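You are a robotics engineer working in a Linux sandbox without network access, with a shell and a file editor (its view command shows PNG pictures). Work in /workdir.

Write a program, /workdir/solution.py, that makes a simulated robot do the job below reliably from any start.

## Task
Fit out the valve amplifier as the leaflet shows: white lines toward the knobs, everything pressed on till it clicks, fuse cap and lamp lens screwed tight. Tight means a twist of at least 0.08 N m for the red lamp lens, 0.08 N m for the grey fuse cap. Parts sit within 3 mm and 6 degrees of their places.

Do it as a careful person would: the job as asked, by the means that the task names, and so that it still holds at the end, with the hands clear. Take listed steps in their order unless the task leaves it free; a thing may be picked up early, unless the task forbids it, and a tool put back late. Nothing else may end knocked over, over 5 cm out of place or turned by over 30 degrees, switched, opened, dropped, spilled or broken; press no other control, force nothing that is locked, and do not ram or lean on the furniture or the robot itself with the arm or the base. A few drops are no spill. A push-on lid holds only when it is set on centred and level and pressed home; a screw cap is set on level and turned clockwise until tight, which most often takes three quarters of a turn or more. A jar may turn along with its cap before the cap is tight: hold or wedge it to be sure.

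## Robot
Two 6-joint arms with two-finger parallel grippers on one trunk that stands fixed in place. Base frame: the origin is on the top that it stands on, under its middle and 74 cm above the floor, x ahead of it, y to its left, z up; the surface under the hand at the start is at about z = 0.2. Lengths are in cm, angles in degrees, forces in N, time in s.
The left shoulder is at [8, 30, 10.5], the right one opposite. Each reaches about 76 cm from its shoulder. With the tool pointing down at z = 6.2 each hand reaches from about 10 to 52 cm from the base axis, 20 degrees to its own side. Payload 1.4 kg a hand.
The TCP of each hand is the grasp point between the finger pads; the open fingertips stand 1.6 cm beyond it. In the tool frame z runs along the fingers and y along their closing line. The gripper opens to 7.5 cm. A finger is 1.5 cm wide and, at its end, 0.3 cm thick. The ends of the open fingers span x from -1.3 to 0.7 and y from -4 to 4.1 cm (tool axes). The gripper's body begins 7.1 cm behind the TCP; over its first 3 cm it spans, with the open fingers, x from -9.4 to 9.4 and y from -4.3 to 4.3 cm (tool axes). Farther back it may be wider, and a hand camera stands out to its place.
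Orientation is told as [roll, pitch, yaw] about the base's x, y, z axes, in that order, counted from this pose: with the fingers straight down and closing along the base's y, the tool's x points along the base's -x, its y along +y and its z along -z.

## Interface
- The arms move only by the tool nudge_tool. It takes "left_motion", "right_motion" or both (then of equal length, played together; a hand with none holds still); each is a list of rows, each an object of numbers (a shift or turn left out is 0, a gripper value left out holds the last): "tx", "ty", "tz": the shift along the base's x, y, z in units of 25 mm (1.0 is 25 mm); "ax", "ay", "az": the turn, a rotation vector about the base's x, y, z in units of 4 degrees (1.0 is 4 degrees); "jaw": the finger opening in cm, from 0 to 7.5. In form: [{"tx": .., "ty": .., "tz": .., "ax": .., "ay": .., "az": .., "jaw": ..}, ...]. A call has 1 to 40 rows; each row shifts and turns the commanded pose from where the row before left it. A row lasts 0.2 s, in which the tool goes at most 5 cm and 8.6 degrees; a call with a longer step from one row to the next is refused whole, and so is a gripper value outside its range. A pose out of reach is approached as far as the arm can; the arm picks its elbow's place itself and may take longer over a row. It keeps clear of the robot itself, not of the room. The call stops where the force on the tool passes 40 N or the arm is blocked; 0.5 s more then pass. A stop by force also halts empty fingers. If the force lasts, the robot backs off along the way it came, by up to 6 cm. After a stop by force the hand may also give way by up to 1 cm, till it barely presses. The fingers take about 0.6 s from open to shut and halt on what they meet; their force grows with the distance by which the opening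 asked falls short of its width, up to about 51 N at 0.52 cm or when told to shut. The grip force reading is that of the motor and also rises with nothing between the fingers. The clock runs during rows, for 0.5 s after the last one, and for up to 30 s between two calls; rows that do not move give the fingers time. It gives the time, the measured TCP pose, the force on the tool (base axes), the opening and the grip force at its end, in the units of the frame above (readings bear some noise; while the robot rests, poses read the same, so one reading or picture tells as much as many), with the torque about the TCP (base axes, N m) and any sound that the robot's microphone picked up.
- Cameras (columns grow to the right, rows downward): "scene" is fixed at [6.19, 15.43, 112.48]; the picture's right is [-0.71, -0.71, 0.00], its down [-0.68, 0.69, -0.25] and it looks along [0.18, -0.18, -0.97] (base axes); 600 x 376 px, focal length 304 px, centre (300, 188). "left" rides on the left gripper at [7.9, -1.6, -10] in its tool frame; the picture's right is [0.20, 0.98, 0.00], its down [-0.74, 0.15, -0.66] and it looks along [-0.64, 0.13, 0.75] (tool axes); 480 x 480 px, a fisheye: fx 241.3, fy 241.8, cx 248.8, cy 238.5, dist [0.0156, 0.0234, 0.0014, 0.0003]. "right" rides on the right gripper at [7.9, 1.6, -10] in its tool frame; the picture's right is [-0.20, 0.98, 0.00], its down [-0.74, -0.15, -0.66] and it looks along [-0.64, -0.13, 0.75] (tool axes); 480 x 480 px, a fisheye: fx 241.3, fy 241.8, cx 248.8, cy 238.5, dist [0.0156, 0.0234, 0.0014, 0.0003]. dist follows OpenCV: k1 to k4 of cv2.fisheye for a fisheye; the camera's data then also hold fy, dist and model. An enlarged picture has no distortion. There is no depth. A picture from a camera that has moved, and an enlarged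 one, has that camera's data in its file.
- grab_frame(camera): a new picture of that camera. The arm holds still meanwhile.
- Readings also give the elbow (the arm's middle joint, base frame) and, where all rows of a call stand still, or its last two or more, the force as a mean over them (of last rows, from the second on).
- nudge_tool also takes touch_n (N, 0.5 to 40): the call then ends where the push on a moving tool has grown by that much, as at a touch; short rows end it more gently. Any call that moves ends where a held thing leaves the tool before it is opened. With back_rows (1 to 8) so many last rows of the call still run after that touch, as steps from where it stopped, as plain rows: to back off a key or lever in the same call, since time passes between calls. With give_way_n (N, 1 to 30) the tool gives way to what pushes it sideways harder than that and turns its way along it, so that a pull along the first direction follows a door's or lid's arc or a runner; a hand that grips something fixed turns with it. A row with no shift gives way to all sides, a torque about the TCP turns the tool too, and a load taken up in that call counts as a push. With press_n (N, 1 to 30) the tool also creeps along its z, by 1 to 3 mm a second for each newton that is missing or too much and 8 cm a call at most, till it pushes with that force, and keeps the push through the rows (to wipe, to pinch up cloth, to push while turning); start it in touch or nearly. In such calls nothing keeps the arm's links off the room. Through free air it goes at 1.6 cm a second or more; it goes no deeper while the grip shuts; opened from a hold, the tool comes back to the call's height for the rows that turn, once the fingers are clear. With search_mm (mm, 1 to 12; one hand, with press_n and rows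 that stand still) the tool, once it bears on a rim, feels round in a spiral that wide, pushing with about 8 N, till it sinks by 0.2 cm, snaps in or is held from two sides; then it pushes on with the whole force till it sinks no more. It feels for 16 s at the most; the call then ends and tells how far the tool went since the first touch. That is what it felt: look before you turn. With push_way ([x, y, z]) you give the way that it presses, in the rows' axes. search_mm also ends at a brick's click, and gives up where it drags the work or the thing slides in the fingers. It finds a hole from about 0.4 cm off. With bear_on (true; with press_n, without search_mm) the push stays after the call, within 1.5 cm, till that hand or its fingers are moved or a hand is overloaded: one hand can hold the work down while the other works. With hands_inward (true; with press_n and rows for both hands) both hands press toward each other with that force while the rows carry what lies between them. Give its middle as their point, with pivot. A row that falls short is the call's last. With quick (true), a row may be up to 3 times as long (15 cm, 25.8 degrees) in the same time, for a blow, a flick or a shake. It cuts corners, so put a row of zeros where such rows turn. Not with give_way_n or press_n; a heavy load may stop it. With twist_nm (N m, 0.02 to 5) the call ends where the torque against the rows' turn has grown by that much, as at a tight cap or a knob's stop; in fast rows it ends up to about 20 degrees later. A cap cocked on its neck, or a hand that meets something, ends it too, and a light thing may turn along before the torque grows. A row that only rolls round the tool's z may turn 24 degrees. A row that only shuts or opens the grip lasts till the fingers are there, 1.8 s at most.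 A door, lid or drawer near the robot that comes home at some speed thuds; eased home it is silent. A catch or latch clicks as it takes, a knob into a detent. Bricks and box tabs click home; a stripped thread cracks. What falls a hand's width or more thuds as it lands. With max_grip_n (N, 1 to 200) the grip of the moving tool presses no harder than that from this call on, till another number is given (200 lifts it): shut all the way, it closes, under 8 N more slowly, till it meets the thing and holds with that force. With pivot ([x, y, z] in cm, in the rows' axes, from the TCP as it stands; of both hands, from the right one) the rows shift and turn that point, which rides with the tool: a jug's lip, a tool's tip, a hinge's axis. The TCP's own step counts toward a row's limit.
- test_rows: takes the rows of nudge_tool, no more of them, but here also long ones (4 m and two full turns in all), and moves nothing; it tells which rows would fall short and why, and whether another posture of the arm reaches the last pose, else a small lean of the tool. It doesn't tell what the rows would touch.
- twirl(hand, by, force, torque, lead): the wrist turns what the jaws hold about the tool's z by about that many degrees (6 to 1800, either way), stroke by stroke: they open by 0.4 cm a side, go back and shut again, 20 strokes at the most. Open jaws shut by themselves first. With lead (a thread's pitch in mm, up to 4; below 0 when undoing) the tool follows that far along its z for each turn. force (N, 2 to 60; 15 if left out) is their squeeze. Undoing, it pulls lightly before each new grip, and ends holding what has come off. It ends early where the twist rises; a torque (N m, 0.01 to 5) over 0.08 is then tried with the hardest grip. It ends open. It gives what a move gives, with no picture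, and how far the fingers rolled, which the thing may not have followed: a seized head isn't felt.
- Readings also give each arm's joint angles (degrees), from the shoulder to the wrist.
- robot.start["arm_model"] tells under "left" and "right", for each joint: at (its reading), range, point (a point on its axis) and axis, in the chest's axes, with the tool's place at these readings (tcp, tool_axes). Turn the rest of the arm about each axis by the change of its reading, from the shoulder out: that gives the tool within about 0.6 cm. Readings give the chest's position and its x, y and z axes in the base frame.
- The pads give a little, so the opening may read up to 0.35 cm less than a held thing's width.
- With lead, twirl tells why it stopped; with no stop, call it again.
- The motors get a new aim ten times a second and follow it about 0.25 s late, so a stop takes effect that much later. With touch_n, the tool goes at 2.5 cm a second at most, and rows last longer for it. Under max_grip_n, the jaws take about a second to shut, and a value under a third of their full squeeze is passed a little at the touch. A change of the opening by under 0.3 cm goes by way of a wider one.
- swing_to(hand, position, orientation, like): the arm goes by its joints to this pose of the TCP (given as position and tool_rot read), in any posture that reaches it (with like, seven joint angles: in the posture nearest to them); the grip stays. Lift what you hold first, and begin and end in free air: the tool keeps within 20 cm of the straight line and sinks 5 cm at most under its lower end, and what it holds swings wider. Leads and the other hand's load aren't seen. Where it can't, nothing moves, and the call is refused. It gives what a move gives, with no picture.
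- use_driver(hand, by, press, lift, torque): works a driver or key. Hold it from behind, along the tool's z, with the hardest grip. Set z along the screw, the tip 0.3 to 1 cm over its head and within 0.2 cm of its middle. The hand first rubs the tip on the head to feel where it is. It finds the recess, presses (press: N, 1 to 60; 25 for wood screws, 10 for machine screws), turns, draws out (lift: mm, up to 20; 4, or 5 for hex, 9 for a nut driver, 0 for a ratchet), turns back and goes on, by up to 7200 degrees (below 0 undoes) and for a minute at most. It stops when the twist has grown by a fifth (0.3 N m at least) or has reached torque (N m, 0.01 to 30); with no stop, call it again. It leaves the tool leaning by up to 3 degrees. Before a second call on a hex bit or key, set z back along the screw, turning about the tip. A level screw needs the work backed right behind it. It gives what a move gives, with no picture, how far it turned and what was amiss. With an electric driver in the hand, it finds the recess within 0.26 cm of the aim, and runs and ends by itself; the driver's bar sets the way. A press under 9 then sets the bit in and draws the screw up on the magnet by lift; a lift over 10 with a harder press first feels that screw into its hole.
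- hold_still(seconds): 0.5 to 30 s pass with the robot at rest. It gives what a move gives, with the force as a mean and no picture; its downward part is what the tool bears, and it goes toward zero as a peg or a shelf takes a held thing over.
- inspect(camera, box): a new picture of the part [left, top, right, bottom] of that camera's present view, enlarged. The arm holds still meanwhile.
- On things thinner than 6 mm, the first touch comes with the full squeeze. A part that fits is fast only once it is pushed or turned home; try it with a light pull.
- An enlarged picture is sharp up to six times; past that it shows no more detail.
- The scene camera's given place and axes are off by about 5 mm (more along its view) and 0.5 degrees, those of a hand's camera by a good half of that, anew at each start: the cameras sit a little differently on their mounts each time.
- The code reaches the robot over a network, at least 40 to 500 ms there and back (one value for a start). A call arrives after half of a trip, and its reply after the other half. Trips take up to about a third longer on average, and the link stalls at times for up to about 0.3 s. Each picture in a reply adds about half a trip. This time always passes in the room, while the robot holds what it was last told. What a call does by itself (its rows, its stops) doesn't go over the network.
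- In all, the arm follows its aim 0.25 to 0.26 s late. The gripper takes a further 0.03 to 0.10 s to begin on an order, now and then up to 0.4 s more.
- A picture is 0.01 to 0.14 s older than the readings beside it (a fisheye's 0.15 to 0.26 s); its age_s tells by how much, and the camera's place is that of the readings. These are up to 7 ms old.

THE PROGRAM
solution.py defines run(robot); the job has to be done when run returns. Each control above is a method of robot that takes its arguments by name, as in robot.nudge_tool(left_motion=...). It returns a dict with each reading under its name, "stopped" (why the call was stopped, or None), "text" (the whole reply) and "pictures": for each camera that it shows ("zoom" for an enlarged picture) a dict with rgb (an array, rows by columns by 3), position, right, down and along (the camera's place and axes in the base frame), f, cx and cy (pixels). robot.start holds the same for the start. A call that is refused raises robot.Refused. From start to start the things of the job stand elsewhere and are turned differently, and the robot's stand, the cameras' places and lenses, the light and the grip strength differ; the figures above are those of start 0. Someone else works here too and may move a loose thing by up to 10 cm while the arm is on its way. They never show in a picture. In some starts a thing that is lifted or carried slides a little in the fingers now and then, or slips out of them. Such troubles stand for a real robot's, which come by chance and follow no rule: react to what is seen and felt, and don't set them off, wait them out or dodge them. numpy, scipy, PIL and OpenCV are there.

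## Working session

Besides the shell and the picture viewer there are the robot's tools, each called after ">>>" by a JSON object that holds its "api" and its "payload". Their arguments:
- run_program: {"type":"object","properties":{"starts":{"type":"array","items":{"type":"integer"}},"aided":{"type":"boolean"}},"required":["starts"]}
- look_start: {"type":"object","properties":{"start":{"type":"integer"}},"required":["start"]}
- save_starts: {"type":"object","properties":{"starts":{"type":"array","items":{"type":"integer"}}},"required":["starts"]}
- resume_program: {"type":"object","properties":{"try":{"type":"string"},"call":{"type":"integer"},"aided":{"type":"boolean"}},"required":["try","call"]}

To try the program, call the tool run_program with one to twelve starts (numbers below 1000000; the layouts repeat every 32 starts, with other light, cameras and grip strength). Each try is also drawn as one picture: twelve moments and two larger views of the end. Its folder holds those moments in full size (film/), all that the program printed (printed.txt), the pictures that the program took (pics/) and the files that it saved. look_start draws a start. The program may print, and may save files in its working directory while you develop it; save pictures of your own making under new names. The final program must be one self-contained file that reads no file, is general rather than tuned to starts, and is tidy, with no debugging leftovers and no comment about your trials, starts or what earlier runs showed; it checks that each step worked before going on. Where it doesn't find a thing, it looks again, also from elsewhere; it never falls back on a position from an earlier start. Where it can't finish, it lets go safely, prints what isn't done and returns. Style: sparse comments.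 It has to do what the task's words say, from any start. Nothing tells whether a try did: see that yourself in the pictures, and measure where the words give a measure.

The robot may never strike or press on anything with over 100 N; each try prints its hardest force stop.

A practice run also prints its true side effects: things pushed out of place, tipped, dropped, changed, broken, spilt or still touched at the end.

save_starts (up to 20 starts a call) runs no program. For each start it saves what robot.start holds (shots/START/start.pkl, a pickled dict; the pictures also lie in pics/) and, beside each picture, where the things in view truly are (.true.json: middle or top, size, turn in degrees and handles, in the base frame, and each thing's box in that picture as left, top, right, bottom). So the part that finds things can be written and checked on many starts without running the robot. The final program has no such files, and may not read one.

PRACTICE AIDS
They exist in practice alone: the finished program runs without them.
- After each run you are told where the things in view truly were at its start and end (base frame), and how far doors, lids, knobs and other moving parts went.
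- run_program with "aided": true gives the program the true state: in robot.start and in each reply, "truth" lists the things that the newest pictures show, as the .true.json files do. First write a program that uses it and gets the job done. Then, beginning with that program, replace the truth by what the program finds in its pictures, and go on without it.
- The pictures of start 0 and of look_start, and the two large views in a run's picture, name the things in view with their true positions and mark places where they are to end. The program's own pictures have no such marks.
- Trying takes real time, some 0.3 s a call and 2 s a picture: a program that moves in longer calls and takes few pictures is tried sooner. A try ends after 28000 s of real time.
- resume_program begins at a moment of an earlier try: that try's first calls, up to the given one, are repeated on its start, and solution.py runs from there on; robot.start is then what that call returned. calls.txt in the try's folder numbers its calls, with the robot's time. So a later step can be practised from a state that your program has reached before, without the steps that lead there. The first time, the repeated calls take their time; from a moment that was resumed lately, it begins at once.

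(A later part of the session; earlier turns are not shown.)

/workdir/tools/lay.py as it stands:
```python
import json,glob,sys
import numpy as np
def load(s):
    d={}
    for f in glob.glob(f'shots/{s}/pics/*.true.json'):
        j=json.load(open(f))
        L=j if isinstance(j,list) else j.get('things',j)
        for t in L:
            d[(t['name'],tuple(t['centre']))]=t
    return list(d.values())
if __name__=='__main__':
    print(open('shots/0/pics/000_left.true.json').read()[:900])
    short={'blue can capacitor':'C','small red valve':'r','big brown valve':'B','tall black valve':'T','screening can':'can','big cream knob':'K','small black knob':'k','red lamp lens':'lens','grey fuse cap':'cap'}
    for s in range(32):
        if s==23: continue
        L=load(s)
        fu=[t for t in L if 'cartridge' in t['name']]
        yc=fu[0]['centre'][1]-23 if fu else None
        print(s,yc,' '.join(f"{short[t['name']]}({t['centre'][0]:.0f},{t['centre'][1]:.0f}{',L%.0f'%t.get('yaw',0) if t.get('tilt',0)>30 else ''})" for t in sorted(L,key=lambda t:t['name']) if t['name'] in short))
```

```bash
cd /workdir && cat src/arm.py src/route.py
```

```text
class Snag(Exception):
    """A step did not go as it should."""


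LAG = np.array([0.42, 1.1, 1.3, 1.25, 1.05, 0.85])  # degrees by which friction keeps a joint behind its aim
PLAY = np.array([0.135, 0.04, 0.03, 0.04, 0.1, 0.09])
CHOICES = np.array([[k >> j & 1 for j in range(6)] for k in range(1, 64)])
STIFFNESS = np.radians([80, 80, 80, 10, 10, 10])  # N m a degree
# An arm's errors: six joint offsets, then shift and turn of its camera, then of its foot.
ERROR_MEAN = np.r_[0, 0.8, -0.65, 0, 0, 0, 0, 0, -0.15, 0, 0, 0, 0, 0, -0.5, 0, -0.8, 0]
ERROR_SPREAD = np.r_[0.9, 0.45, 0.5, 3, 3, 3, [0.3] * 3, [0.2] * 3, 1.3, 0.5, 0.4, 0.4, 0.5, 0.01]


def read_pose(reply, hand):
    R = Rotation.from_euler("xyz", reply[hand + "_tool_rot"], degrees=True).as_matrix()
    return pose(R @ TOOL_DOWN, reply[hand + "_position"])


def difference(A, B):
    """Shift and turn that lead from pose A to pose B."""
    return np.concatenate([B[..., :3, 3] - A[..., :3, 3], rotvec(B[..., :3, :3] @ np.swapaxes(A[..., :3, :3], -1, -2))], -1)


class Arm:
    """One arm: what its readings say, where it truly is, and how to move it."""

    def __init__(self, robot, hand):
        self.robot, self.hand = robot, hand
        self.lens = View(robot.start["pictures"][hand])
        self.told_mount = inv(read_pose(robot.start, hand)) @ self.lens.told
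        self.stand, self.parked = np.eye(4), RAISED + (75 * SIDE[hand], 0, 0, 0, 0, 0)
        self.sights = []
        self.jaw = 7.5
        self.load = np.zeros((0, 4))
        self.links, self.stick = np.zeros(6), np.array([LAG, LAG])
        self.note(robot.start)
        self.aim, self.adrift = self.q.copy(), True
        self.set_error(ERROR_MEAN)

    def note(self, reply):
        hand = self.hand
        self.reply, self.gap = reply, reply[hand + "_finger_gap"]
        q = from_reading(hand, reply[hand + "_joint angles"])
        weight = np.repeat([2.0, 1.0], 3)
        miss = difference(fk(hand, q), read_pose(reply, hand)) * weight
        self.q = q + np.linalg.lstsq(np.r_[jacobian(hand, q) * weight[:, None], np.eye(6)], np.r_[miss, np.zeros(6)], rcond=None)[0]
        self.links = np.clip(self.links, self.q - PLAY, self.q + PLAY)  # the angles beyond the gears' play
        return reply

    def set_error(self, x):
        self.error, self.offset = x, x[:6]
        self.mount = nudged(self.told_mount, x[6:12])
        foot = pose(p=(SHOULDER_X, SIDE[self.hand] * SHOULDER_Y, SHOULDER_Z))
        self.base = self.stand @ nudged(foot, x[12:]) @ inv(foot)

    def pose_at(self, q):
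        return self.base @ fk(self.hand, q + self.offset)

    @property
    def tool(self):
        return self.pose_at(self.links)

    def joints_for(self, T):
        q, margin = ik(self.hand, inv(self.base) @ T)
        q, span = q - self.offset, limits(self.hand)
        return q, np.minimum(margin + 2, np.minimum(q - span[:, 0], span[:, 1] - q).min(-1))

    def learn(self, view, places):
        """Refits the arm's errors with one more view whose true pose is known from the given landmarks."""
        seen = view.project(places).ravel()
        J = np.stack([view.project(places, nudged(view.T, d)).ravel() - seen for d in np.eye(6) * 0.01], 1) / 0.01
        spread = np.linalg.inv(J.T @ J / 0.08 ** 2 + np.eye(6) * 0.01) + np.diag(np.repeat([0.03, 0.07], 3) ** 2)
        self.sights.append((self.links, view.T, np.linalg.inv(np.linalg.cholesky(spread))))
        q, T, white = map(np.array, zip(*self.sights))

        def misfit(x):
            self.set_error(x)
            return np.r_[(white @ difference(T, self.pose_at(q) @ self.mount)[..., None]).ravel(), (x - ERROR_MEAN) / ERROR_SPREAD]
        self.set_error(least_squares(misfit, self.error, loss="soft_l1", f_scale=2.0, x_scale=ERROR_SPREAD).x)

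    def balls(self, q, jaw=None, load=None):
        T, joints = chain(self.hand, q + self.offset)
        T = self.base @ T
        own = np.r_[hand_balls(self.hand, self.jaw if jaw is None else jaw), self.load if load is None else load]
        centres, radii = link_balls(apply(self.base, joints))
        return np.concatenate([own[:, :3] @ T[:, :3, :3].transpose(0, 2, 1) + T[:, None, :3, 3], centres], 1), np.r_[own[:, 3], radii]

    def solids(self, girth=7.0, q=None):
        T, joints = chain(self.hand, (self.q if q is None else q) + self.offset)
        T, joints, y = self.base @ T, apply(self.base, joints), -1.7 * SIDE[self.hand]
        hand = [box((-10, -4.6, -22), (1.2, 4.6, -6), T), box((0, y - 2.2, -13), (10.6, y + 2.2, -8.8), T)]
        load = [Solid(T @ pose(p=ball[:3]), [ball[3]] * 2) for ball in self.load]
        return [rod(a, b, girth) for a, b in zip(joints, joints[1:])] + hand + self.fingers(T) + load

    def faces(self, T, P):
        """Which points lie well within the camera's field, clear of the fingers, for each tool pose."""
        way = unit((P - (T @ self.mount)[:, None, :3, 3]) @ T[:, :3, :3])
        return (way @ self.mount[:3, 2] > 0.62) & (way[..., 0] > -0.42)

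    def look(self, place=None, half=None):
        """A picture of the hand camera: all of it, or enlarged about a place."""
        T = self.tool @ self.mount
        if place is None:
            return View(self.robot.grab_frame(camera=self.hand)["pictures"][self.hand], T)
        uv = self.lens.project(place, T)
        size = float(np.clip(self.lens.f[0] * math.atan2(half, np.linalg.norm(place - T[:3, 3])), 40, 170))
        uv = np.clip(uv, size, 480 - size)
        frame_box = [float(v) for v in np.r_[uv - size, uv + size]]
        return View(self.robot.inspect(camera=self.hand, box=frame_box)["pictures"]["zoom"], T)

    def follow(self, aims, jaw=None, **options):
        """Plays joint aims as rows; tells whether all of them ran."""
        span = limits(self.hand)
        aims = self.spaced([self.aim] + list(np.clip(aims, span[:, 0] + 0.2, span[:, 1] - 0.2)), 4.8, 8.4)
        for at in range(0, len(aims), 40):
            part = np.r_[[self.aim], aims[at:at + 40]]
            T = fk(self.hand, part)
            steps = difference(T[:-1], T[1:]) / np.repeat([2.5, 4.0], 3)
            rows = [dict(zip(("tx", "ty", "tz", "ax", "ay", "az"), map(float, step))) for step in steps]
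            if jaw is not None:
                rows[0]["jaw"] = self.jaw = float(np.clip(jaw, 0, 7.5))
            reply = self.note(self.robot.nudge_tool(**{self.hand + "_motion": rows}, **options))
            self.aim = part[-1]
            self.links = np.where(np.ptp(part, axis=0) > 4, self.q - np.clip(self.aim - self.q, -PLAY, PLAY), self.links)
            if reply["stopped"] or "out of reach" in reply["text"]:
                self.aim, self.adrift = self.q.copy(), True
                return False
        return True

    def wait(self, rows=1, jaw=None, **options):
        return self.follow([self.aim] * rows, jaw, **options)

    def anchor(self):
        """Gives the motors a known aim again after a call that ended on its own."""
        T = fk(self.hand, self.q)
        angles = Rotation.from_matrix(T[:3, :3] @ TOOL_DOWN).as_euler("xyz", degrees=True)
        aim = self.q.copy()
        try:
            self.note(self.robot.swing_to(hand=self.hand, position=[float(v) for v in T[:3, 3]],
                                          orientation=[float(v) for v in angles], like=to_reading(self.hand, aim)))
            self.aim, self.adrift = aim, bool(self.reply["stopped"])
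        except self.robot.Refused:
            pass

    def spaced(self, path, pace, turn):
        """Joint aims along a path, so spaced that no row exceeds the pace (cm) or the turn (degrees)."""
        aims = []
        for a, b in zip(path, path[1:]):
            fine = np.linspace(a, b, 41)
            T = fk(self.hand, fine)
            d = difference(T[:-1], T[1:])
            rows = np.maximum(np.linalg.norm(d[:, :3], axis=1) / pace, np.linalg.norm(d[:, 3:], axis=1) / turn)
            rows = np.r_[0, np.cumsum(np.maximum(rows, np.abs(b - a).max() / 40 / (1.5 * turn)) + 1e-9)]
            marks = np.interp(np.linspace(0, rows[-1], math.ceil(rows[-1]) + 1)[1:], rows, np.linspace(0, 1, 41))
            aims += [a + m * (b - a) for m in marks]
        return aims

    def travel(self, path, jaw=None):
        if self.adrift:
            self.anchor()
        way = path[-1] - path[-2]
        end = path[-1] + LAG * np.clip(way, -0.8, 0.8)
        if not self.follow(self.spaced([self.aim] + list(path[1:-1]) + [end], 4.2, 8.2), jaw):
            raise Snag("the %s arm was stopped on its way" % self.hand)

    def line(self, A, B, pace, turn=3.0):
        """Joint angles along the straight way between two tool poses."""
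        d = difference(A, B)
        count = max(1, math.ceil(np.linalg.norm(d[:3]) / pace), math.ceil(np.linalg.norm(d[3:]) / turn))
        q, margin = self.joints_for(np.array([nudged(A, d * k / count) for k in range(count + 1)]))
        if margin[1:].min() < -0.5:
            raise Snag("out of the %s arm's reach" % self.hand)
        return q

    def lead(self, q):
        """Aims that make the joints pass through the angles q[1:] in spite of their friction."""
        ahead = np.clip(self.aim - self.q, -LAG * 1.3, LAG * 1.3)
        aims, rest = [], q[0].copy()
        for b in q[1:]:
            moving = np.abs(b - rest) > 0.08
            ahead = np.where(moving, np.sign(b - rest) * (LAG * 0.85 + PLAY), ahead)
            rest = np.where(moving, b, rest)
            aims.append(b + ahead)
        return aims

    def glide(self, T, pace=1.0, **options):
        return self.follow(self.lead(self.line(self.tool, T, pace)), **options)

    def pulse(self, want):
        """Overcomes the friction of some joints for a moment, so that they slip by about the wanted degrees."""
        way, before = np.sign(want), self.q
        side = (want > 0).astype(int), np.arange(6)
        kick = self.stick[side] + np.minimum(1.3 * np.abs(want), np.abs(want) + 0.2)
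        easy = (self.stick[1] - self.stick[0]) / 2
        rest = before + np.where(way == 0, np.clip(self.aim - before, easy - 0.5 * LAG, easy + 0.5 * LAG), easy + want + 0.2 * way * LAG)
        if not self.follow([np.where(way == 0, rest, before + way * kick), rest]):
            raise Snag("the %s arm was stopped" % self.hand)
        went = way * (self.q - before)
        change = np.where(went < 0.03, 0.16 * LAG + 0.6 * np.abs(want), 0.7 * (np.abs(want) - went))
        self.stick[side] = np.clip(self.stick[side] + np.abs(way) * np.clip(change, -0.4 * LAG, 0.5 * LAG), -0.3 * LAG, 3 * LAG)

    def home_in(self, T, point, slack, tries=14):
        """Works the tool toward a pose till its point is within the slack: (aside, up, tilt, turn)."""
        slack = np.array(slack, float)[[0, 0, 1, 2, 2, 3]]
        for left in range(tries, -1, -1):
            miss = difference(self.tool @ pose(p=point), T @ pose(p=point)) / slack
            worst = max(np.hypot(*miss[:2]), abs(miss[2]), np.hypot(*miss[3:5]), abs(miss[5]))
            if worst < 1 + 0.08 * (tries - left) or not left:
                return worst
            J = jacobian(self.hand, self.links + self.offset, point)
            J = np.kron(np.eye(2), self.base[:3, :3]) @ J / slack[:, None]
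            steps = np.linalg.pinv(J * CHOICES[:, None]) @ miss * CHOICES
            scatter = ((0.07 + 0.3 * np.abs(steps)) ** 2 * CHOICES) @ (J ** 2).sum(0) + 0.02 * CHOICES.sum(1)
            want = steps[np.argmin(((steps @ J.T - miss) ** 2).sum(1) + 0.35 * scatter)]
            self.pulse(np.where(want == 0, 0, want + self.links + np.sign(want) * PLAY - self.q))

    def yielding(self, point, force):
        """How far the aims must lie from the joints for a point of the tool to push with a force."""
        J = jacobian(self.hand, self.links + self.offset, point)[:3]
        return np.degrees(J.T @ self.base[:3, :3].T @ force / 100) / STIFFNESS

    def fingers(self, T=None):
        """Boxes about the fingers, as far as they hide things from a camera."""
        T, y = self.tool if T is None else T, self.gap / 2 - 0.05
        return [Solid(T @ pose(p=(x, side * (y + thick), z)), (wide, thick, long)) for side in (1, -1) for x, z, wide, thick, long in
                ((-0.4, 1.1, 1.15, 0.3, 0.6), (-1.3, -0.5, 2.05, 0.65, 1.0), (-3.2, -4.3, 4.0, 1.5, 2.8))]


RAISED = np.array([0.0, -15.0, 80.0, 65.0, 0.0, 0.0])
EFFORT = np.array([0.7, 0.7, 0.6, 0.45, 0.4, 0.35])  # about the cm that a degree of each joint moves the hand


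def route(start, goal, room_at, rng):
    """A joint path that keeps clear of everything; room_at gives the clearance of postures."""
    ends = np.array([start, goal])
    tight = np.minimum(room_at(ends) - 0.25, 3.0)

    def length(a, b):
        return np.linalg.norm((b - a) * EFFORT, axis=-1)

    def free(a, b):
        q = np.linspace(a, b, int(length(a, b) / 1.3) + 2)
        need = np.minimum((tight + 0.12 * length(q[:, None], ends)).min(1), 3.0)
        return all((room_at(q[k::4]) >= need[k::4]).all() for k in (2, 0)) and (room_at(q[1::2]) >= need[1::2]).all()

    def shortened(path):
        for k in range(len(path) - 1, 1, -1):
            if free(path[0], path[k]):
                return [path[0]] + shortened(path[k:])
        return path if len(path) < 3 else [path[0]] + shortened(path[1:])

    def lifted(q, share):
        return q + (RAISED - q) * share * np.array([0, 1, 1, 1, 0.7, 0])

    if free(start, goal):
        return [start, goal]
    for share in (0.25, 0.5, 0.75, 1.0):
        path = [start, lifted(start, share), lifted(goal, share), goal]
        if all(free(path[k], path[k + 1]) for k in (1, 0, 2)):
            return shortened(path)
    trees = [[(start, None)], [(goal, None)]]
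    for _ in range(500):
        via = lifted(start + (goal - start) * rng.uniform(-0.1, 1.1, 6), rng.uniform(0, 1)) + rng.normal(0, 10, 6)
        via = np.clip(via, (-140, -40, 35, -80, -80, -112), (140, 100, 165, 84, 80, 112))
        reached = []
        for tree in trees:
            node = min(tree, key=lambda n: length(n[0], via))
            if free(node[0], via):
                tree.append((via, node))
                reached.append(tree[-1])
            else:
                step = node[0] + (via - node[0]) * min(0.5, 6 / length(node[0], via))
                if free(node[0], step):
                    tree.append((step, node))
        if len(reached) == 2:
            halves = [[], []]
            for half, node in zip(halves, reached):
                while node:
                    half.append(node[0])
                    node = node[1]
            return shortened(halves[0][::-1] + halves[1][1:])
    raise Snag("no clear way for the arm")
```

```bash
cd /workdir && cat src/parts.py src/berths.py src/find.py
```

```text
# Colours as log(red / green), log(blue / green) and log brightness, then the spread of each.
BLUE = (-0.35, 0.44, 4.35, 0.13, 0.13, 0.4)
RED = (0.9, -0.19, 4.05, 0.22, 0.1, 0.4)
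SCARLET = (1.1, -0.17, 4.4, 0.35, 0.1, 0.5)
BROWN = (0.35, -0.3, 4.05, 0.07, 0.1, 0.3)
BLACK = (0.0, -0.13, 3.65, 0.12, 0.12, 0.25)
GREY = (-0.01, -0.1, 4.3, 0.05, 0.06, 0.27)
MIRROR = (-0.02, -0.06, 4.48, 0.035, 0.045, 0.25)
SILVER = (-0.01, -0.04, 5.05, 0.03, 0.04, 0.4)
BRASS = (0.1, -0.48, 4.8, 0.04, 0.08, 0.5)
CREAM = (0.03, -0.23, 4.55, 0.06, 0.06, 0.35)


class Kind:
    """A sort of part. Its frame has z along its axis, from its foot, and x toward its white line.

    body: stretches (s, s, radius); grips: heights at which to hold it; line: (s, s, radius) of the white line;
    skin: rings (colour, s, radius, axial share of the normal, radius of what lies beside it);
    sketch: the edges that show from afar."""

    def __init__(self, name, body, grips, shape, skin, line=None, sketch=None):
        self.name, self.body, self.grips, self.shape, self.line = name, body, grips, shape, line
        self.length, self.radius = body[-1][1], max(r for _, _, r in body)
        self.standoff = min(self.length - grips[0], 3.2) + 2.6
        self.balls = np.array([(0, 0, s, r) for a, b, r in body for s in
                               np.linspace(min(a + 0.8 * r, (a + b) / 2), max(b - 0.8 * r, (a + b) / 2), math.ceil((b - a) / r))])
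        spots = []
        for colour, s, r, lean, beside in skin:
            for angle in (45, 135, 225, 315) if lean else (-35, -12, 12, 35):
                way, out = spin(2, angle)[:, 0], spin(2, angle if lean else math.copysign(90, angle))[:, 0]
                spots.append((s * UP + r * way, lean * UP + math.sqrt(1 - lean ** 2) * way, s * UP + beside * out, colour[:3], colour[3:]))
        colours = [ring[0] for ring in skin]
        patches = np.float32([[colour == each for each in dict.fromkeys(colours)] for colour in colours]).repeat(4, 0)
        self.skin, self.patches, self.sketch = np.float32(spots).swapaxes(0, 1), patches / patches.sum(0), sketch or shape

    def width(self, s):
        return 2 * max(r for a, b, r in self.body if b > s - 0.5 and a < s + 2)


def valve(name, colour, bulb, grips, glass, dome):
    top = bulb[-1][1]
    crown = [v for a in np.radians([0, 12, 25, 40, 55, 70]) for v in (top - 1.15 * (1 - math.sin(a)), dome * math.cos(a))]
    rings, flanks = [(1.4, 1.5, 1.5), (3.4, 1.5, 1), (top - 1.15, dome, 0.3)], [(1.5, 1.5, 1.5, 3.3, 1.5), (1, *crown)]
    opaque = [(1.4, 3.4, 1.5), (top - 1.15, top - 0.6, dome - 0.11), (4.3, top - 2, 1.15)]
    shape = Shape(rings + [(4.3, 1.2, 0.5), (top - 2, 1.2, 0.3)], flanks + [glass], opaque)
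    sketch = Shape(rings, flanks + [(0.7, 4.4, 1.05, top - 2, 1.05)], opaque)
    skin = [(colour, 1.9, 1.5, 0, 2.1), (colour, 2.9, 1.5, 0, 2.1), (GREY, 4.9, 1.15, 0, 1.9), (GREY, top - 2.6, 1.15, 0, 1.9),
            (MIRROR, top - 0.8, dome - 0.1, 0, 2.1), (MIRROR, top - 0.3, 0.95, 0.85, 2.1)]
    return Kind(name, [(0, 1.4, 1.0), (1.4, 3.4, 1.5)] + bulb, grips, shape, skin, (1.65, 3.15, 1.53), sketch)


def button(name, radius, height, grip, side, top):
    shape = Shape([(0, radius - 0.01, 1), (height, radius - 0.09, 1)], [(1, 0, radius, height - 0.1, radius)],
                  [(0, height - 0.1, radius - 0.01)])
    skin = [(top, height, r, 1, radius + 0.4) for r in (0.2, radius - 0.4)] + [(side, height / 2, radius, 0, radius + 0.5)]
    return Kind(name, [(0, height, radius)], (grip,), shape, skin)


CAPACITOR = Kind("blue capacitor", [(0, 1.4, 1.0), (1.4, 2.6, 1.5), (2.6, 8.9, 1.75)], (6.4, 5.0, 7.8),
                 Shape([(1.4, 1.5, 1), (2.6, 1.72, 1), (8.88, 1.66, 0.6), (8.92, 1.35, 1)],
                       [(1, 1.5, 1.5, 2.5, 1.5), (1, 2.8, 1.75, 8.7, 1.75)], [(1.4, 2.6, 1.5), (2.6, 8.8, 1.74), (8, 8.9, 1.65)]),
                 [(BLUE, 3.3, 1.75, 0, 2.3), (BLUE, 8.2, 1.75, 0, 2.3), (BLUE, 8.9, 1.55, 1, 2.3), (BLACK, 1.9, 1.5, 0, 2.1),
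                  (SILVER, 8.9, 0.8, 1, 1.55)], (3.2, 8.3, 1.78))
SMALL = valve("small red valve", RED, [(3.4, 7.8, 1.4)], (5.0, 5.9), (0.5, 3.6, 1.43, 6.6, 1.43), 1.42)
TALL = valve("tall black valve", BLACK, [(3.4, 10.0, 1.65)], (6.8, 5.4, 8.1), (0.5, 4.2, 1.65, 8.6, 1.65), 1.62)
BIG = valve("big brown valve", BROWN, [(3.4, 5.5, 1.8), (5.5, 8.9, 2.2), (8.9, 11.6, 1.6)], (7.7,),
            (0.4, 3.6, 1.45, 5, 1.78, 7.2, 2.2, 8, 2.2, 8.6, 2.05, 9.8, 1.5), 1.5)
CAN = Kind("screening can", [(0, 8.5, 1.9)], (6.4, 7.4),
           Shape([(0, 1.92, 1), (8.5, 1.7, 1), (8.5, 0.78, 1)], [(1, 0, 1.92, 1, 1.92, 1.2, 1.88, 8.1, 1.88)],
                 [(0, 8.2, 1.88), (8, 8.5, 1.7)]),
           [(SILVER, 8.5, 1.25, 1, 2.3), (SILVER, 8.5, 1.25, 1, 0.2), (GREY, 7.0, 1.9, 0, 2.5)])
FUSE = Kind("fuse", [(0, 3.2, 0.3)], (2.9,),
            Shape([(3.2, 0.27, 1), (2.6, 0.31, 0.5), (0.6, 0.31, 0.5), (0, 0.27, 1)], [(1, 0, 0.305, 3.2, 0.305)], [(0, 3.2, 0.3)]),
            [(SILVER, 1.0, 0.3, 0, 0.8), (SILVER, 2.3, 0.3, 0, 0.8), (SILVER, 3.2, 0.05, 1, 0.7)])
CAP = button("grey fuse cap", 1.1, 2.3, 1.6, GREY, SILVER)
LENS = button("red lamp lens", 1.13, 1.9, 1.4, RED, SCARLET)
BIG_KNOB = button("big cream knob", 1.58, 2.0, 1.35, CREAM, BRASS)
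KNOB = button("small black knob", 1.09, 2.0, 1.35, BLACK, BRASS)
PAD = np.array([-0.2, 0.0, 1.0])  # the point of the tool that is laid on a part's axis


def grasp_poses(turn, tilt, height):
    """Tool poses in a part's frame. At turn 0 the camera is on the white line's side; tilt lowers the camera."""
    turn, tilt, height = np.broadcast_arrays(turn, tilt, height)
    G = np.zeros(turn.shape + (4, 4))
    G[..., :3, :3] = spin(2, turn + 180) @ spin(1, -tilt) @ TOOL_DOWN
    G[..., :3, 3] = height[..., None] * UP - G[..., :3, :3] @ PAD
    G[..., 3, 3] = 1
    return G


class Berth:
    """Where a part belongs: its foot when home, how far above that it first touches, and a mark to aim by."""

    def __init__(self, name, kind, mark, place, rise, entry, hold="click"):
        self.name, self.kind, self.mark, self.place, self.entry, self.hold = name, kind, mark, place, entry, hold
        self.T = pose(spin(2, 180), place + rise * UP)


PIN_HOLE = Shape([(0, 0.16, 0.6)], [], [(-2, -1, 0.01)])
SOCKET = Cluster([(Shape([(-1.5, 1.65, 0.4), (-0.12, 1.65, 0.7), (0, 1.53, 0.7), (0, 0.43, 1)], [(0.7, -1.5, 1.65, -0.12, 1.65)],
                         [(-1.5, -0.12, 1.65), (-0.2, 0, 1.53)]), np.zeros(3))]
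                 + [(PIN_HOLE, 0.875 * spin(2, 22.5 + 45 * k)[:, 0]) for k in range(8)])
SHAFT = Shape([(0.2, 0.3, 1), (1.33, 0.3, 1), (1.5, 0.13, 1)], [(1, 0.2, 0.3, 1.33, 0.3)], [(0, 1.33, 0.3)])
LAMP = Shape([(0, 0.75, 1), (0.92, 0.75, 1), (1.08, 0.6, 1), (1.08, 0.4, 1)], [(1, 0, 0.75, 0.92, 0.75)],
             [(0, 0.92, 0.75), (0.9, 1.08, 0.6), (1, 1.35, 0.4)])
HOLDER = Shape([(0, 0.73, 1), (2.1, 0.73, 1), (2.2, 0.65, 0.4), (2.2, 0.45, 0.4), (2.1, 0.35, 1)], [(1, 0, 0.73, 2.1, 0.73)],
               [(0, 2.1, 0.73)])
LEAFLET = ([Berth("rear socket %d" % (k + 1), CAPACITOR, SOCKET, SOCKETS[5 + k], -1.37, 1.37) for k in (0, 1)]
           + [Berth("socket %d" % (k + 1), SMALL, SOCKET, SOCKETS[k], -1.37, 1.37) for k in (0, 1)]
           + [Berth("socket %d" % (k + 1), CAN, SMALL.shape, SOCKETS[k] - 1.37 * UP, -0.1, 7.9) for k in (0, 1)]
           + [Berth("socket %d" % (k + 1), kind, SOCKET, SOCKETS[k], -1.37, 1.37) for k, kind in ((2, BIG), (3, BIG), (4, TALL))]
           + [Berth("the fuse holder", FUSE, HOLDER, FRONT[4], 0.05, 2.15, "rest"),
              Berth("the lamp", LENS, LAMP, FRONT[3], 0.37, 1.1, "screw"),
              Berth("the fuse holder", CAP, HOLDER, FRONT[4], 1.68, 1.57, "screw")]
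           + [Berth("the %s shaft" % name, kind, SHAFT, FRONT[k], 0.35, 1.15)
              for k, (name, kind) in enumerate((("volume", BIG_KNOB), ("bass", KNOB), ("treble", KNOB)))])


def wrap(angle):
    return (angle + 180) % 360 - 180


def raised(T, height):
    return pose(p=height * UP) @ T


class Part:
    """One part: its pose, if known, and the sides on which its white line may yet be."""

    def __init__(self, kind):
        self.kind, self.fitted = kind, False
        self.forget()

    def forget(self):
        self.T, self.berth, self.views = None, None, []
        self.unseen = np.full(360, self.kind.line is not None)

    @property
    def middle(self):
        return apply(self.T, self.kind.length / 2 * UP)

    @property
    def upright(self):
        return self.T[2, 2] > 0.9

    def solids(self, T=None):
        T = self.T if T is None else T
        return [Solid(T @ pose(p=(0, 0, (a + b) / 2)), (r, (b - a) / 2)) for a, b, r in self.kind.body]

    def find_line(self, views, T):
        """The pose turned so that its x points to the white line, or else to where that most likely is."""
        if not self.kind.line:
            return T, True
        turn, bare = white_line(self.kind, views, T)
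        if turn is not None:
            self.unseen[:] = False
            return T @ pose(spin(2, turn)), True
        if self.unseen.any() or bare[0]:
            self.unseen = self.unseen & ~bare if (self.unseen & ~bare).any() else ~bare
            turn = int(np.argmax(np.cos(np.radians(np.arange(360)[:, None] - np.flatnonzero(self.unseen))).sum(1) + 999 * self.unseen))
            self.unseen, T = np.roll(self.unseen, -turn), T @ pose(spin(2, turn))
        return T, False


def features(view, blur):
    """For each pixel: its colour as in the colour table, and the doubled direction of its edge."""
    tone = np.log(cv2.GaussianBlur(view.rgb.astype(np.float32), (0, 0), max(0.5 * blur, 0.7)) + 12)
    gx, gy = (cv2.Sobel(tone, -1, k, 1 - k) * max(blur, 1.4) / 8 for k in (1, 0))
    xx, yy, xy = (gx * gx).sum(-1), (gy * gy).sum(-1), (gx * gy).sum(-1)
    edge = cv2.GaussianBlur(np.dstack([xx - yy, 2 * xy, xx + yy]), (0, 0), max(0.6 * blur, 0.7))
    colour = tone @ np.float32([(1, 0, 1 / 3), (-1, -1, 1 / 3), (0, 1, 1 / 3)])
    return colour, edge[..., :2] / (edge[..., 2:] + 0.02)


def edge_fit(kind, foot, axis, view, maps, shown):
    """For N poses, the weighted fit of all four sides of the outline to the edges in one view, and the weight."""
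    eye = view.eye.astype(np.float32)
    spacing = min(0.9, 0.25 * kind.length)
    P, across, weight = kind.sketch.outline(foot, axis, eye, spacing)
    uv = view.project(P)
    u, v = np.moveaxis(view.project(P + 0.002 * np.cross(across, eye - P)) - uv, -1, 0)
    edge = view.read(uv, maps[1])
    fit = (edge[..., 0] * (v * v - u * u) - 2 * edge[..., 1] * u * v) / (u * u + v * v + 1e-9)
    weight = weight * shown(P, uv) / weight.sum(1, keepdims=True)
    _, _, angle, slope, side, _ = kind.sketch.table(spacing)
    angle = np.where(side == 0, angle, side * (math.pi / 2 - np.arctan(slope)))
    sides = np.maximum(np.cos(angle[:, None] - np.arange(4) * math.pi / 2), 0) ** 2
    each = (np.maximum((fit * weight) @ sides, 0) + 0.006) / (weight @ sides + 0.03)
    return np.stack([4 / (1 / (each + 0.08)).sum(1) * weight.sum(1), weight.sum(1)])[..., None]


def colour_fit(kind, foot, axis, view, maps, shown):
    """For N poses, how well each of the part's colours shows and stands out in one view, weighted, and the weights."""
    spot, normal, beside, tint, spread = kind.skin
    R, out, high = facing(foot, axis, view.eye.astype(np.float32))
    p = spot.T[:, None]
    d = np.stack([out, 0 * out, high]) - p
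    P = foot[:, None] + spot @ R
    uv = view.project(P)
    square = (d * normal.T[:, None]).sum(0) / np.hypot(d[0], d[2])
    weight = np.clip(2 * square - 0.3, 0, 1) * ~kind.shape.hidden(p, d) * shown(P, uv)
    colour = view.read(uv, maps[0])
    fit = 1 / (1 + ((((colour - tint) / spread) ** 2).sum(-1) / 4.5) ** 2)
    fit = np.maximum(fit, 0.4 * normal[:, 2] * (colour[..., 2] > 5.25))
    change = (colour - view.read(view.project(foot[:, None] + beside @ R), maps[0])) ** 2 @ np.float32((120, 120, 25))
    return np.stack([fit * weight * change / (change + 1), weight]) @ kind.patches


def gather(fit, sets, views, blur):
    """Sums a fit over the views that show each pose; sets are (kind, middles, axes)."""
    sums = [np.zeros((2, len(middle), kind.patches.shape[1]), np.float32) for kind, middle, _ in sets]
    for view in views:
        maps = None
        for (kind, middle, axis), total in zip(sets, sums):
            top = middle + 0.8 * kind.radius * UP
            seen = np.flatnonzero(view.inside(view.project(top)) & (view.scale(top) > 4))
            _, first, back = np.unique(np.rint(top[seen]) @ (1e6, 1e3, 1), return_index=True, return_inverse=True)
            seen = seen[view.sees(top[seen[first]])[back]]
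            for at in range(0, len(seen), 1500):
                k = seen[at:at + 1500]
                maps = maps or features(view, blur * np.median(view.scale(middle[seen])))
                foot, up = np.float32([middle[k] - axis[k] * kind.length / 2, axis[k]])
                total[:, k] += fit(kind, foot, up, view, maps, lambda P, uv: view.inside(uv)) / (1 + (view.doubt / blur) ** 2)
    return sums


def colour_score(sums):
    share = sums[1] / (sums[1] + 0.5) + 0.2
    share[:, 0] = 1.2
    return np.exp(1.6 * (np.log((sums[0] + 0.025) / (sums[1] + 0.1)) * share).sum(1) / share.sum(1))


def edge_score(sums):
    return np.sqrt(sums[0, :, 0] / (sums[1, :, 0] + 0.35))


def likeness(kind, T, views, shifts):
    """How much like a part of this kind the views look at a pose: over 0.2 for most that are one."""
    colours, edges = np.zeros((2, 1, 1)), np.zeros((2, 1, 1))
    for view, shift in zip(views, shifts):
        foot, axis = np.float32([[T[:3, 3] + shift], [T[:3, 2]]])
        scale = min(14 / min(kind.radius, 1), view.scale(foot[0]))
        patch = view.patch(foot[0] + axis[0] * kind.length / 2, 0.6 * kind.length + 2, scale)
        given = kind, foot, axis, patch, features(patch, 2.0), lambda P, uv: view.sees(P)
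        colours, edges = colours + colour_fit(*given), edges + edge_fit(*given)
    return float(colour_score(colours)[0] * edge_score(edges)[0])


def ground(P):
    """Height of the table, the rack or the chassis under each point."""
    x, y = np.abs(P[..., 0]), P[..., 1]
    return np.where((x < 11.5) & (abs(y) < 16), DECK, np.where((x < 12.7) & (y > 20) & (y < 32.4), RACK_TOP, MAT / 2))


def resting_poses(kind, cells, step, lying):
    """Middles and axes of a part at rest about the cells of a 2 cm grid."""
    count = round(2 / step)
    fine = np.array([(i, j, 0) for i in range(count) for j in range(count)]) * 2 / count - (1 - 1 / count, 1 - 1 / count, 0)
    P = (cells[:, None] + fine).reshape(-1, 3)
    floor = ground(P)
    if not lying:
        P[:, 2] = np.where((floor == RACK_TOP) & (kind.length > 3) & (kind is not CAN), 0.6 if kind.line else MAT, floor) + kind.length / 2
        return P, np.tile(UP, (len(P), 1))
    P[:, 2] = floor + kind.radius
    turns = spin(2, np.linspace(0, 360, max(12, round(2.4 * kind.length / step)), endpoint=False))
    middle, axis = np.repeat(P, len(turns), 0), np.tile(turns[:, :, 0], (len(P), 1))
    rise = ground(middle + 0.4 * kind.length * axis) - ground(middle - 0.4 * kind.length * axis)
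    axis = unit(axis + np.clip(rise * 2 / kind.length, -1.2, 1.2)[:, None] * UP)
    middle[:, 2] = np.where(rise == 0, middle[:, 2], 0.9 + np.abs(axis[:, 2]) * kind.length / 2)
    return middle, axis


def propose(wanted, views, cells):
    """Rough poses of parts among the cells, as (kind, pose); wanted are (kind, lying)."""
    rough = []
    for coarse, step in ((False, 0.5), (True, 1.0)):
        sets = [(kind, *resting_poses(kind, cells, step, lying)) for kind, lying in wanted if (lying and kind.length > 4) == coarse]
        colours = [colour_score(sums) for sums in gather(colour_fit, sets, views, 0.5 * step)]
        picks = [np.argsort(-score)[:8000] for score in colours]
        sets = [(kind, middle[k], axis[k]) for (kind, middle, axis), k in zip(sets, picks)]
        for (kind, middle, axis), colour, k, edges in zip(sets, colours, picks, gather(edge_fit, sets, views, 0.5 * step)):
            score = colour[k] * edge_score(edges)
            least = 0.15 * score.max()
            for _ in range(8):
                k = score.argmax()
                if score[k] > least:
                    rough.append((kind, pose(frame(axis[k]), middle[k] - axis[k] * kind.length / 2)))
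                score[(np.linalg.norm(middle - middle[k], axis=1) < 1.3 + 0.15 * kind.length) & (axis @ axis[k] > 0.6)] = 0
    return rough


def at_rest(kind, T, aside, up=0.3):
    """What is known of a part that rests about so many cm from a pose."""
    middle = pose(p=(0, 0, kind.length / 2))
    turn = (3, 3, 1) if abs(T[2, 2]) > 0.9 else (6, 6, 8)
    known = near(T @ middle, (aside, aside, up), turn)
    return lambda X: known(X @ middle)


def examine(kind, T, views):
    """Refines a rough pose in the views that show it best; gives its likeness and the pose."""
    spots = apply(T, kind.balls[:, :3]) + 0.7 * kind.radius * UP
    worth = np.array([view.sees(spots).mean() * min(view.scale(spots[0]) - 4, 10) / (1 + view.doubt) for view in views])
    views = [views[k] for k in np.argsort(-worth)[:4] if worth[k] > 0.3 * worth.max()]
    if worth.max() < 1:
        return 0.0, T
    T, _, shifts = align(kind.sketch, views, T, at_rest(kind, T, 0.4), (1.2, 0.5), 0.3 * min(kind.radius, 1))
    return likeness(kind, T, views, shifts), T


def overlap(kind, T, other, U):
    gaps = np.linalg.norm(apply(T, kind.balls[:, :3])[:, None] - apply(U, other.balls[:, :3]), axis=-1)
    return (gaps < 0.8 * (kind.balls[:, 3:] + other.balls[:, 3])).any()
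```

```bash
cd /workdir && cat src/station.py src/plan.py tools/pl.py
```

```text
def work_area():
    """Places on the table where loose parts may be."""
    P = lattice(np.array([-0.5, 1.0, 1.5]), (34, 47), 2.0).reshape(-1, 3)
    return P[np.hypot(P[:, 0], P[:, 1]) < 53]


class Station:
    """The robot at its bench: where things are, how to get about and how to look."""

    def __init__(self, robot):
        self.robot, self.rng = robot, np.random.default_rng(1)
        self.arms = [Arm(robot, hand) for hand in SIDE]
        self.scene = View(robot.start["pictures"]["scene"])
        self.fixed, self.studs, self.parts = [], stud_solids(), [Part(berth.kind) for berth in LEAFLET]
        self.unknown = [box((-45, -70, 0), (40, 70, 12.5))]

    def other(self, arm):
        return self.arms[arm is self.arms[0]]

    def things(self, but=None):
        return self.fixed + self.studs + [s for part in self.parts if part is not but and part.T is not None for s in part.solids()]

    def room(self, arm, q, solids=None, most=6.0, **hand):
        """Clearance of an arm in each of the postures q."""
        if not len(q):
            return np.zeros(0)
        P, radii = arm.balls(q, **hand)
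        if solids is None:
            solids = self.things() + self.unknown + self.other(arm).solids()
        return np.minimum(clearance(P, radii, solids, most), (P[..., 2] - radii).min(1) - MAT)

    def go(self, arm, q, jaw=None):
        solids = self.things() + self.unknown + self.other(arm).solids()
        arm.travel(route(arm.q, q, lambda via: self.room(arm, via, solids), self.rng), jaw)

    def park(self, arm):
        if np.abs(arm.q - arm.parked).max() > 5:
            self.go(arm, arm.parked)

    def stand_clear(self):
        for arm in self.arms:
            here = fk(arm.hand, arm.q)
            q, margin = ik(arm.hand, np.array([nudged(here, np.array([0, 0, 12, 0, -lean, 0])) for lean in range(20, 65, 5)]))
            arm.travel([arm.q, q[np.argmax(np.minimum(margin, 3))], RAISED, arm.parked])

    def overlook(self, place=None, half=None):
        """A picture of the scene camera: all of it, or enlarged about a place."""
        scene = self.scene
        if place is None:
            view = View(self.robot.grab_frame(camera="scene")["pictures"]["scene"], scene.T)
        else:
            whole = np.array(scene.rgb.shape[1::-1])
            size = whole * np.clip(half * scene.scale(place) / whole[1], 1 / 12, 0.49)
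            uv = np.clip(scene.project(place), size, whole - size)
            frame_box = [float(v) for v in np.clip(np.r_[uv - size, uv + size], 0, np.tile(whole, 2))]
            view = View(self.robot.inspect(camera="scene", box=frame_box)["pictures"]["zoom"], scene.T)
        view.screens, view.doubt = self.fixed + self.arms[0].solids(5.0) + self.arms[1].solids(5.0), 0.07
        return view

    def look(self, arm, place, half):
        view = arm.look(place, half)
        view.screens = self.fixed + arm.fingers() + arm.solids(5.0)[:2] + self.other(arm).solids(5.0)
        return view

    def find_chassis(self):
        """Places the scene camera and the robot in the bench frame."""
        scene = self.scene
        for guess in guess_chassis(View(self.robot.grab_frame(camera="scene")["pictures"]["scene"]))[:10]:
            scene.T = inv(guess) @ scene.told
            view = self.overlook(SOCKETS.mean(0), 15)
            told = view.T
            seen = sight_sockets(view, SOCKETS, 2.0, (3, 3))
            if seen and len(seen[0]) >= 6:
                break
        else:
            raise Snag("the chassis is not to be seen")

        def shift(x):
            return pose(spin(2, x[8]), (x[6], x[7], 0))

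        def misfit(x):
            pixels = view.project(seen[0], nudged(shift(x) @ told, x)) - seen[1]
            return np.r_[pixels.ravel() / 0.1, x / (0.5, 0.5, 0.8, 0.4, 0.4, 0.4, 20, 20, 20)]
        x = least_squares(misfit, np.zeros(9)).x
        scene.T = nudged(shift(x) @ scene.T, x)
        stand = shift(x) @ inv(guess)
        self.fixed = chassis_solids() + bench_solids(stand)
        for arm in self.arms:
            arm.stand = stand
            arm.set_error(arm.error)

    def postures(self, arm, low, high, count):
        """Random postures with the tool in a box, and the camera's pose in each."""
        rng, T = self.rng, np.tile(np.eye(4), (count, 1, 1))
        T[:, :3, :3] = (spin(2, rng.uniform(-180, 180, count)) @ spin(1, -rng.uniform(0, 55, count))
                        @ spin(2, rng.uniform(-120, 120, count)) @ TOOL_DOWN)
        T[:, :3, 3] = rng.uniform(low, high, (count, 3))
        q, margin = arm.joints_for(T)
        return q[margin > 6], T[margin > 6]

    def calibrate(self, arm, count=8):
        """Learns an arm's errors by looking at the empty sockets in postures that differ widely."""
        q, T = self.postures(arm, (-16, -22, 16), (9, 22, 25), 20000)
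        eye = (T @ arm.mount)[:, :3, 3]
        seen = arm.faces(T, SOCKETS) & (unit(eye[:, None] - SOCKETS)[..., 2] > 0.6)
        q = q[(seen.sum(1) >= 6) & (eye[:, 0] < 6)][:600]
        q = q[self.room(arm, q) > 3]
        for _ in range(3):
            if len(q) < count:
                break
            picks = [np.argmin(np.abs(q - np.median(q, 0)).sum(1))]
            while len(picks) < count - len(arm.sights):
                picks.append(np.linalg.norm((q[:, None] - q[picks]) / q.std(0), axis=-1).min(1).argmax())
            todo, q = list(q[picks]), np.delete(q, picks, 0)
            while todo:
                self.go(arm, todo.pop(0))
                arm.wait()
                view = arm.look()
                seen = sight_sockets(view, SOCKETS, 2.8, (1.5, 4))
                if seen:
                    arm.learn(view, seen[0])
                todo.sort(key=lambda goal: np.linalg.norm((goal - arm.q) * EFFORT))
            if len(arm.sights) >= count - 1:
                return
        if len(arm.sights) < 4:
            raise Snag("the %s hand's camera does not find the sockets" % arm.hand)

    def cover(self, look, cells, half):
        """Enlarged pictures from one viewpoint that take in the cells."""
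        views, least = [], min(8, len(cells) / 8)
        while len(cells) > least and len(views) < 9:
            beside = np.linalg.norm(cells[:, None] - cells, axis=-1) < 0.9 * half
            group = beside[beside.sum(1).argmax()]
            if group.sum() <= least:
                break
            views.append(look(cells[group].mean(0) + 2 * UP, half))
            cells = cells[~group & ~(views[-1].sees(cells) & views[-1].sees(cells + 5 * UP))]
        return views

    def survey(self, cells, visits):
        """Pictures that show the cells from several sides."""
        cells = cells[clearance(cells[:, None], np.array([0.4]), self.fixed) > 0]
        scene = self.scene
        scene.screens = self.fixed + self.arms[0].solids(5.0) + self.arms[1].solids(5.0)
        views = self.cover(self.overlook, cells[scene.sees(cells)], 16)
        options = []
        for arm in self.arms:
            q, T = self.postures(arm, cells.min(0) + (-12, -12, 16), cells.max(0) + (8, 12, 30), 5000)
            clear = np.flatnonzero(self.room(arm, q[:260]) > 4)[:120]
            for goal, eye, seen in zip(q[clear], (T[clear] @ arm.mount)[:, :3, 3], arm.faces(T[clear], cells)):
                way = unit(eye - cells)
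                worth = seen * np.clip(4 * way[:, 2] - 2, 0, 1) * np.clip((62 - np.linalg.norm(eye - cells, axis=1)) / 20, 0, 1)
                worth[worth > 0] *= in_sight(cells[worth > 0], eye, self.things())
                options.append((arm, goal, way, worth))
        for _ in range(visits if options else 0):
            seen = np.array([view.sees(cells) for view in views] + [np.zeros(len(cells))])
            ways = np.array([unit(view.eye - cells) for view in views] + [cells])
            need = 0.3 ** (seen / np.maximum((seen * ((ways[:, None] * ways).sum(-1) > 0.97)).sum(1), 1)).sum(0)
            gains = [need * worth * np.clip(8 * (1 - (seen * (ways * way).sum(-1)).max(0)), 0, 1) for _, _, way, worth in options]
            best = int(np.argmax([gain.sum() for gain in gains]))
            arm, goal = options.pop(best)[:2]
            if gains[best].sum() < 0.006 * len(cells) or not options:
                break
            self.reach(arm, goal)
            arm.wait()
            views += self.cover(lambda place, half: self.look(arm, place, half), cells[gains[best] > 0.02], 17)
        return views

    def reach(self, arm, q, jaw=None):
        """Takes an arm to a posture; the other arm makes way if need be."""
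        other = self.other(arm)
        if self.room(arm, np.linspace(arm.q, q, 12), other.solids()).min() < 3.5:
            self.park(other)
        self.go(arm, q, jaw)


TURNS = np.arange(-180, 180, 10.0)
TILTS = np.array([-60, -50, -40, -25, -10, 0, 10, 20, 30, 40, 45, 50, 55, 60, 65, 70.0])
NO_LOAD = np.zeros((0, 4))


def backed(T, distance):
    return T @ pose(p=(0, 0, -distance))


class Planner(Station):
    """Chooses arms, grasps and viewpoints."""

    def obstacles(self, arm, part):
        other = self.other(arm)
        return self.things(part) + other.solids(q=other.parked)

    def effort(self, arm, T, ways, solids, jaw):
        """What it costs to work at each of the tool poses T and to pass through those of the ways; inf if it can't be done."""
        q, margin = arm.joints_for(np.array([T] + ways))
        margin = np.minimum(margin[0], margin.min(0) + 2)
        room = np.where(margin > 4.5, 2.0, -1.0)
        for each in q:
            ok = room > 0.1
            room[ok] = np.minimum(room[ok], self.room(arm, each[ok], solids, 2.0, jaw=jaw, load=NO_LOAD))
        cost = np.maximum(20 - margin, 0) / 12 + np.abs(q[0, ..., 4]) / 60 + np.abs(q[0, ..., 5]) / 250 + 2 * np.maximum(1.1 - room, 0) ** 2
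        return np.where(room > 0.1, cost, np.inf)

    def pick_costs(self, arm, part, P, G, jaw):
        T = P @ G
        ok = (T[..., 2, 2] < -0.3) & (np.abs(T[..., 2, 1]) < 0.28)
        cost, T = np.full(ok.shape, np.inf), T[ok]
        ways = [backed(T, part.kind.standoff), raised(T, 3.0)]
        cost[ok] = self.effort(arm, T, ways, self.obstacles(arm, part), jaw) + 3 * np.abs(T[:, 2, 1])
        return cost

    def place_costs(self, arm, part, berth, T):
        ways = [raised(T, berth.entry + 1.5), backed(T, part.kind.standoff - 0.5)]
        return self.effort(arm, T, ways, self.obstacles(arm, part), 2 * part.kind.radius + 1.2)

    def plan_grasp(self, part, berth, P=None):
        """The cheapest way to bring a part from a pose to its berth: (cost, arm, tool pose in the part's frame, jaw)."""
        kind, P, best = part.kind, part.T if P is None else P, (np.inf, None, None, None)
        turn, tilt, grip = np.meshgrid(TURNS, TILTS, np.arange(len(kind.grips)), indexing="ij")
        G = grasp_poses(turn, tilt, np.array(kind.grips)[grip])
        off = np.abs(wrap(TURNS[:, None] - TURNS))
        regrasp = np.where(off == 0, 0, np.where(off >= 40, 5 + off / 60, np.inf)) if kind.line else 0 * off
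        for arm in self.arms:
            for gap, extra in ((2.4, 0), (1.2, 1.0)):
                if best[0] > 3 + extra or not extra:
                    jaw = 2 * kind.radius + gap
                    pick = self.pick_costs(arm, part, P, G, jaw) + np.abs(tilt - 20) / 30 + 2 * (tilt < -15) + 0.3 * grip + extra
                    place, ok = np.full(pick.shape, np.inf), np.isfinite(pick).any(0)
                    place[:, ok] = self.place_costs(arm, part, berth, berth.T @ G[:, ok])
                    total = pick[:, None] + place + regrasp[..., None, None]
                    i, _, j, k = np.unravel_index(total.argmin(), total.shape)
                    if total.min() < best[0]:
                        best = total.min(), arm, G[i, j, k], jaw
        return best

    def plan_strokes(self, part, berth):
        """The arm and the tool poses, in clockwise order, of the longest stroke that turns a cap."""
        turn, tilt = np.meshgrid(np.arange(180, -180, -5.0), (0, 10, 15, 20, 25, 30, 40))
        T, best = berth.T @ grasp_poses(turn, tilt, np.array(part.kind.grips[0])), (6, None, None)
        for arm in self.arms:
            cost = self.effort(arm, raised(T, -0.25), [raised(T, 2.0)], self.obstacles(arm, part), 2 * part.kind.radius + 1.6)
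            for row, poses in zip(cost, T):
                for limit in (1.5, 2.2, 3.0, 4.0):
                    edges = np.flatnonzero(np.diff(np.r_[0, row < limit, 0]))
                    for a, b in edges.reshape(-1, 2):
                        a, b = max(a, (a + b) // 2 - 15), min(b, (a + b) // 2 + 16)
                        worth = (b - a) * 4 / (1 + limit)
                        if worth > best[0]:
                            best = worth, arm, poses[a:b]
        if best[1] is None:
            raise Snag("no room to turn the " + part.kind.name)
        return best[1:]
import sys;sys.path[:0]=['tools']
from sv import *
import lay
SN=dict(zip((CAPACITOR,SMALL,TALL,BIG,CAN,CAP,LENS,BIG_KNOB,KNOB,FUSE),'C r T B can cap lens K k f'.split()))
class R: pass
def make(n,cls,flip=False):
    r=R();r.start=pickle.load(open('shots/%d/start.pkl'%n,'rb'));st=cls(r);stand=pose(p=(-35,-YC[n],0));st.fixed=chassis_solids()+bench_solids(stand);st.unknown=[]
    for a in st.arms: a.stand=stand;a.set_error(np.zeros(18));a.q=a.links=a.aim=a.parked
    st.parts=[]
    for t in lay.load(n):
        if t['name'] in NAMES and 'cartr' not in t['name']:
            if flip and (t.get('tilt') or 0)>75: t['yaw']+=180
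            k,T,_=tpose(t,YC[n]);p=Part(k);p.T=T;st.parts.append(p)
    p=Part(FUSE);p.T=pose(p=(-9.6,23,.2));st.parts.append(p);return st
if __name__=='__main__':
  for n in [int(a) for a in sys.argv[1:]] or YC:
    st=make(n,Planner);o=[];t=time.process_time()
    for b in LEAFLET:
        L=[(st.plan_grasp(p,b),p) for p in st.parts if p.kind is b.kind and not p.fitted]
        if not L: p=Part(b.kind);st.parts.append(p)
        else:
            (c,arm,G,jaw),p=min(L,key=lambda x:x[0][0])
            if c>9 or (c>4.5 and p.upright): o.append('%s%s(%.0f,%.0f)%.1f'%(SN[b.kind],'' if p.upright else 'L%d'%math.degrees(math.atan2(p.T[1,2],p.T[0,2])),*p.middle[:2],c))
        p.T=b.T;p.fitted=True
        if b.hold=='screw':
            try: a,T=st.plan_strokes(p,b);o.append('[%s%d t%d]'%(a.hand[0],5*len(T)-5,round(math.degrees(math.acos(-T[0,2,2])))))
            except Snag: o.append('[NO]')
    print(n,YC[n],'%.0fs'%(time.process_time()-t),*o,flush=True)
```

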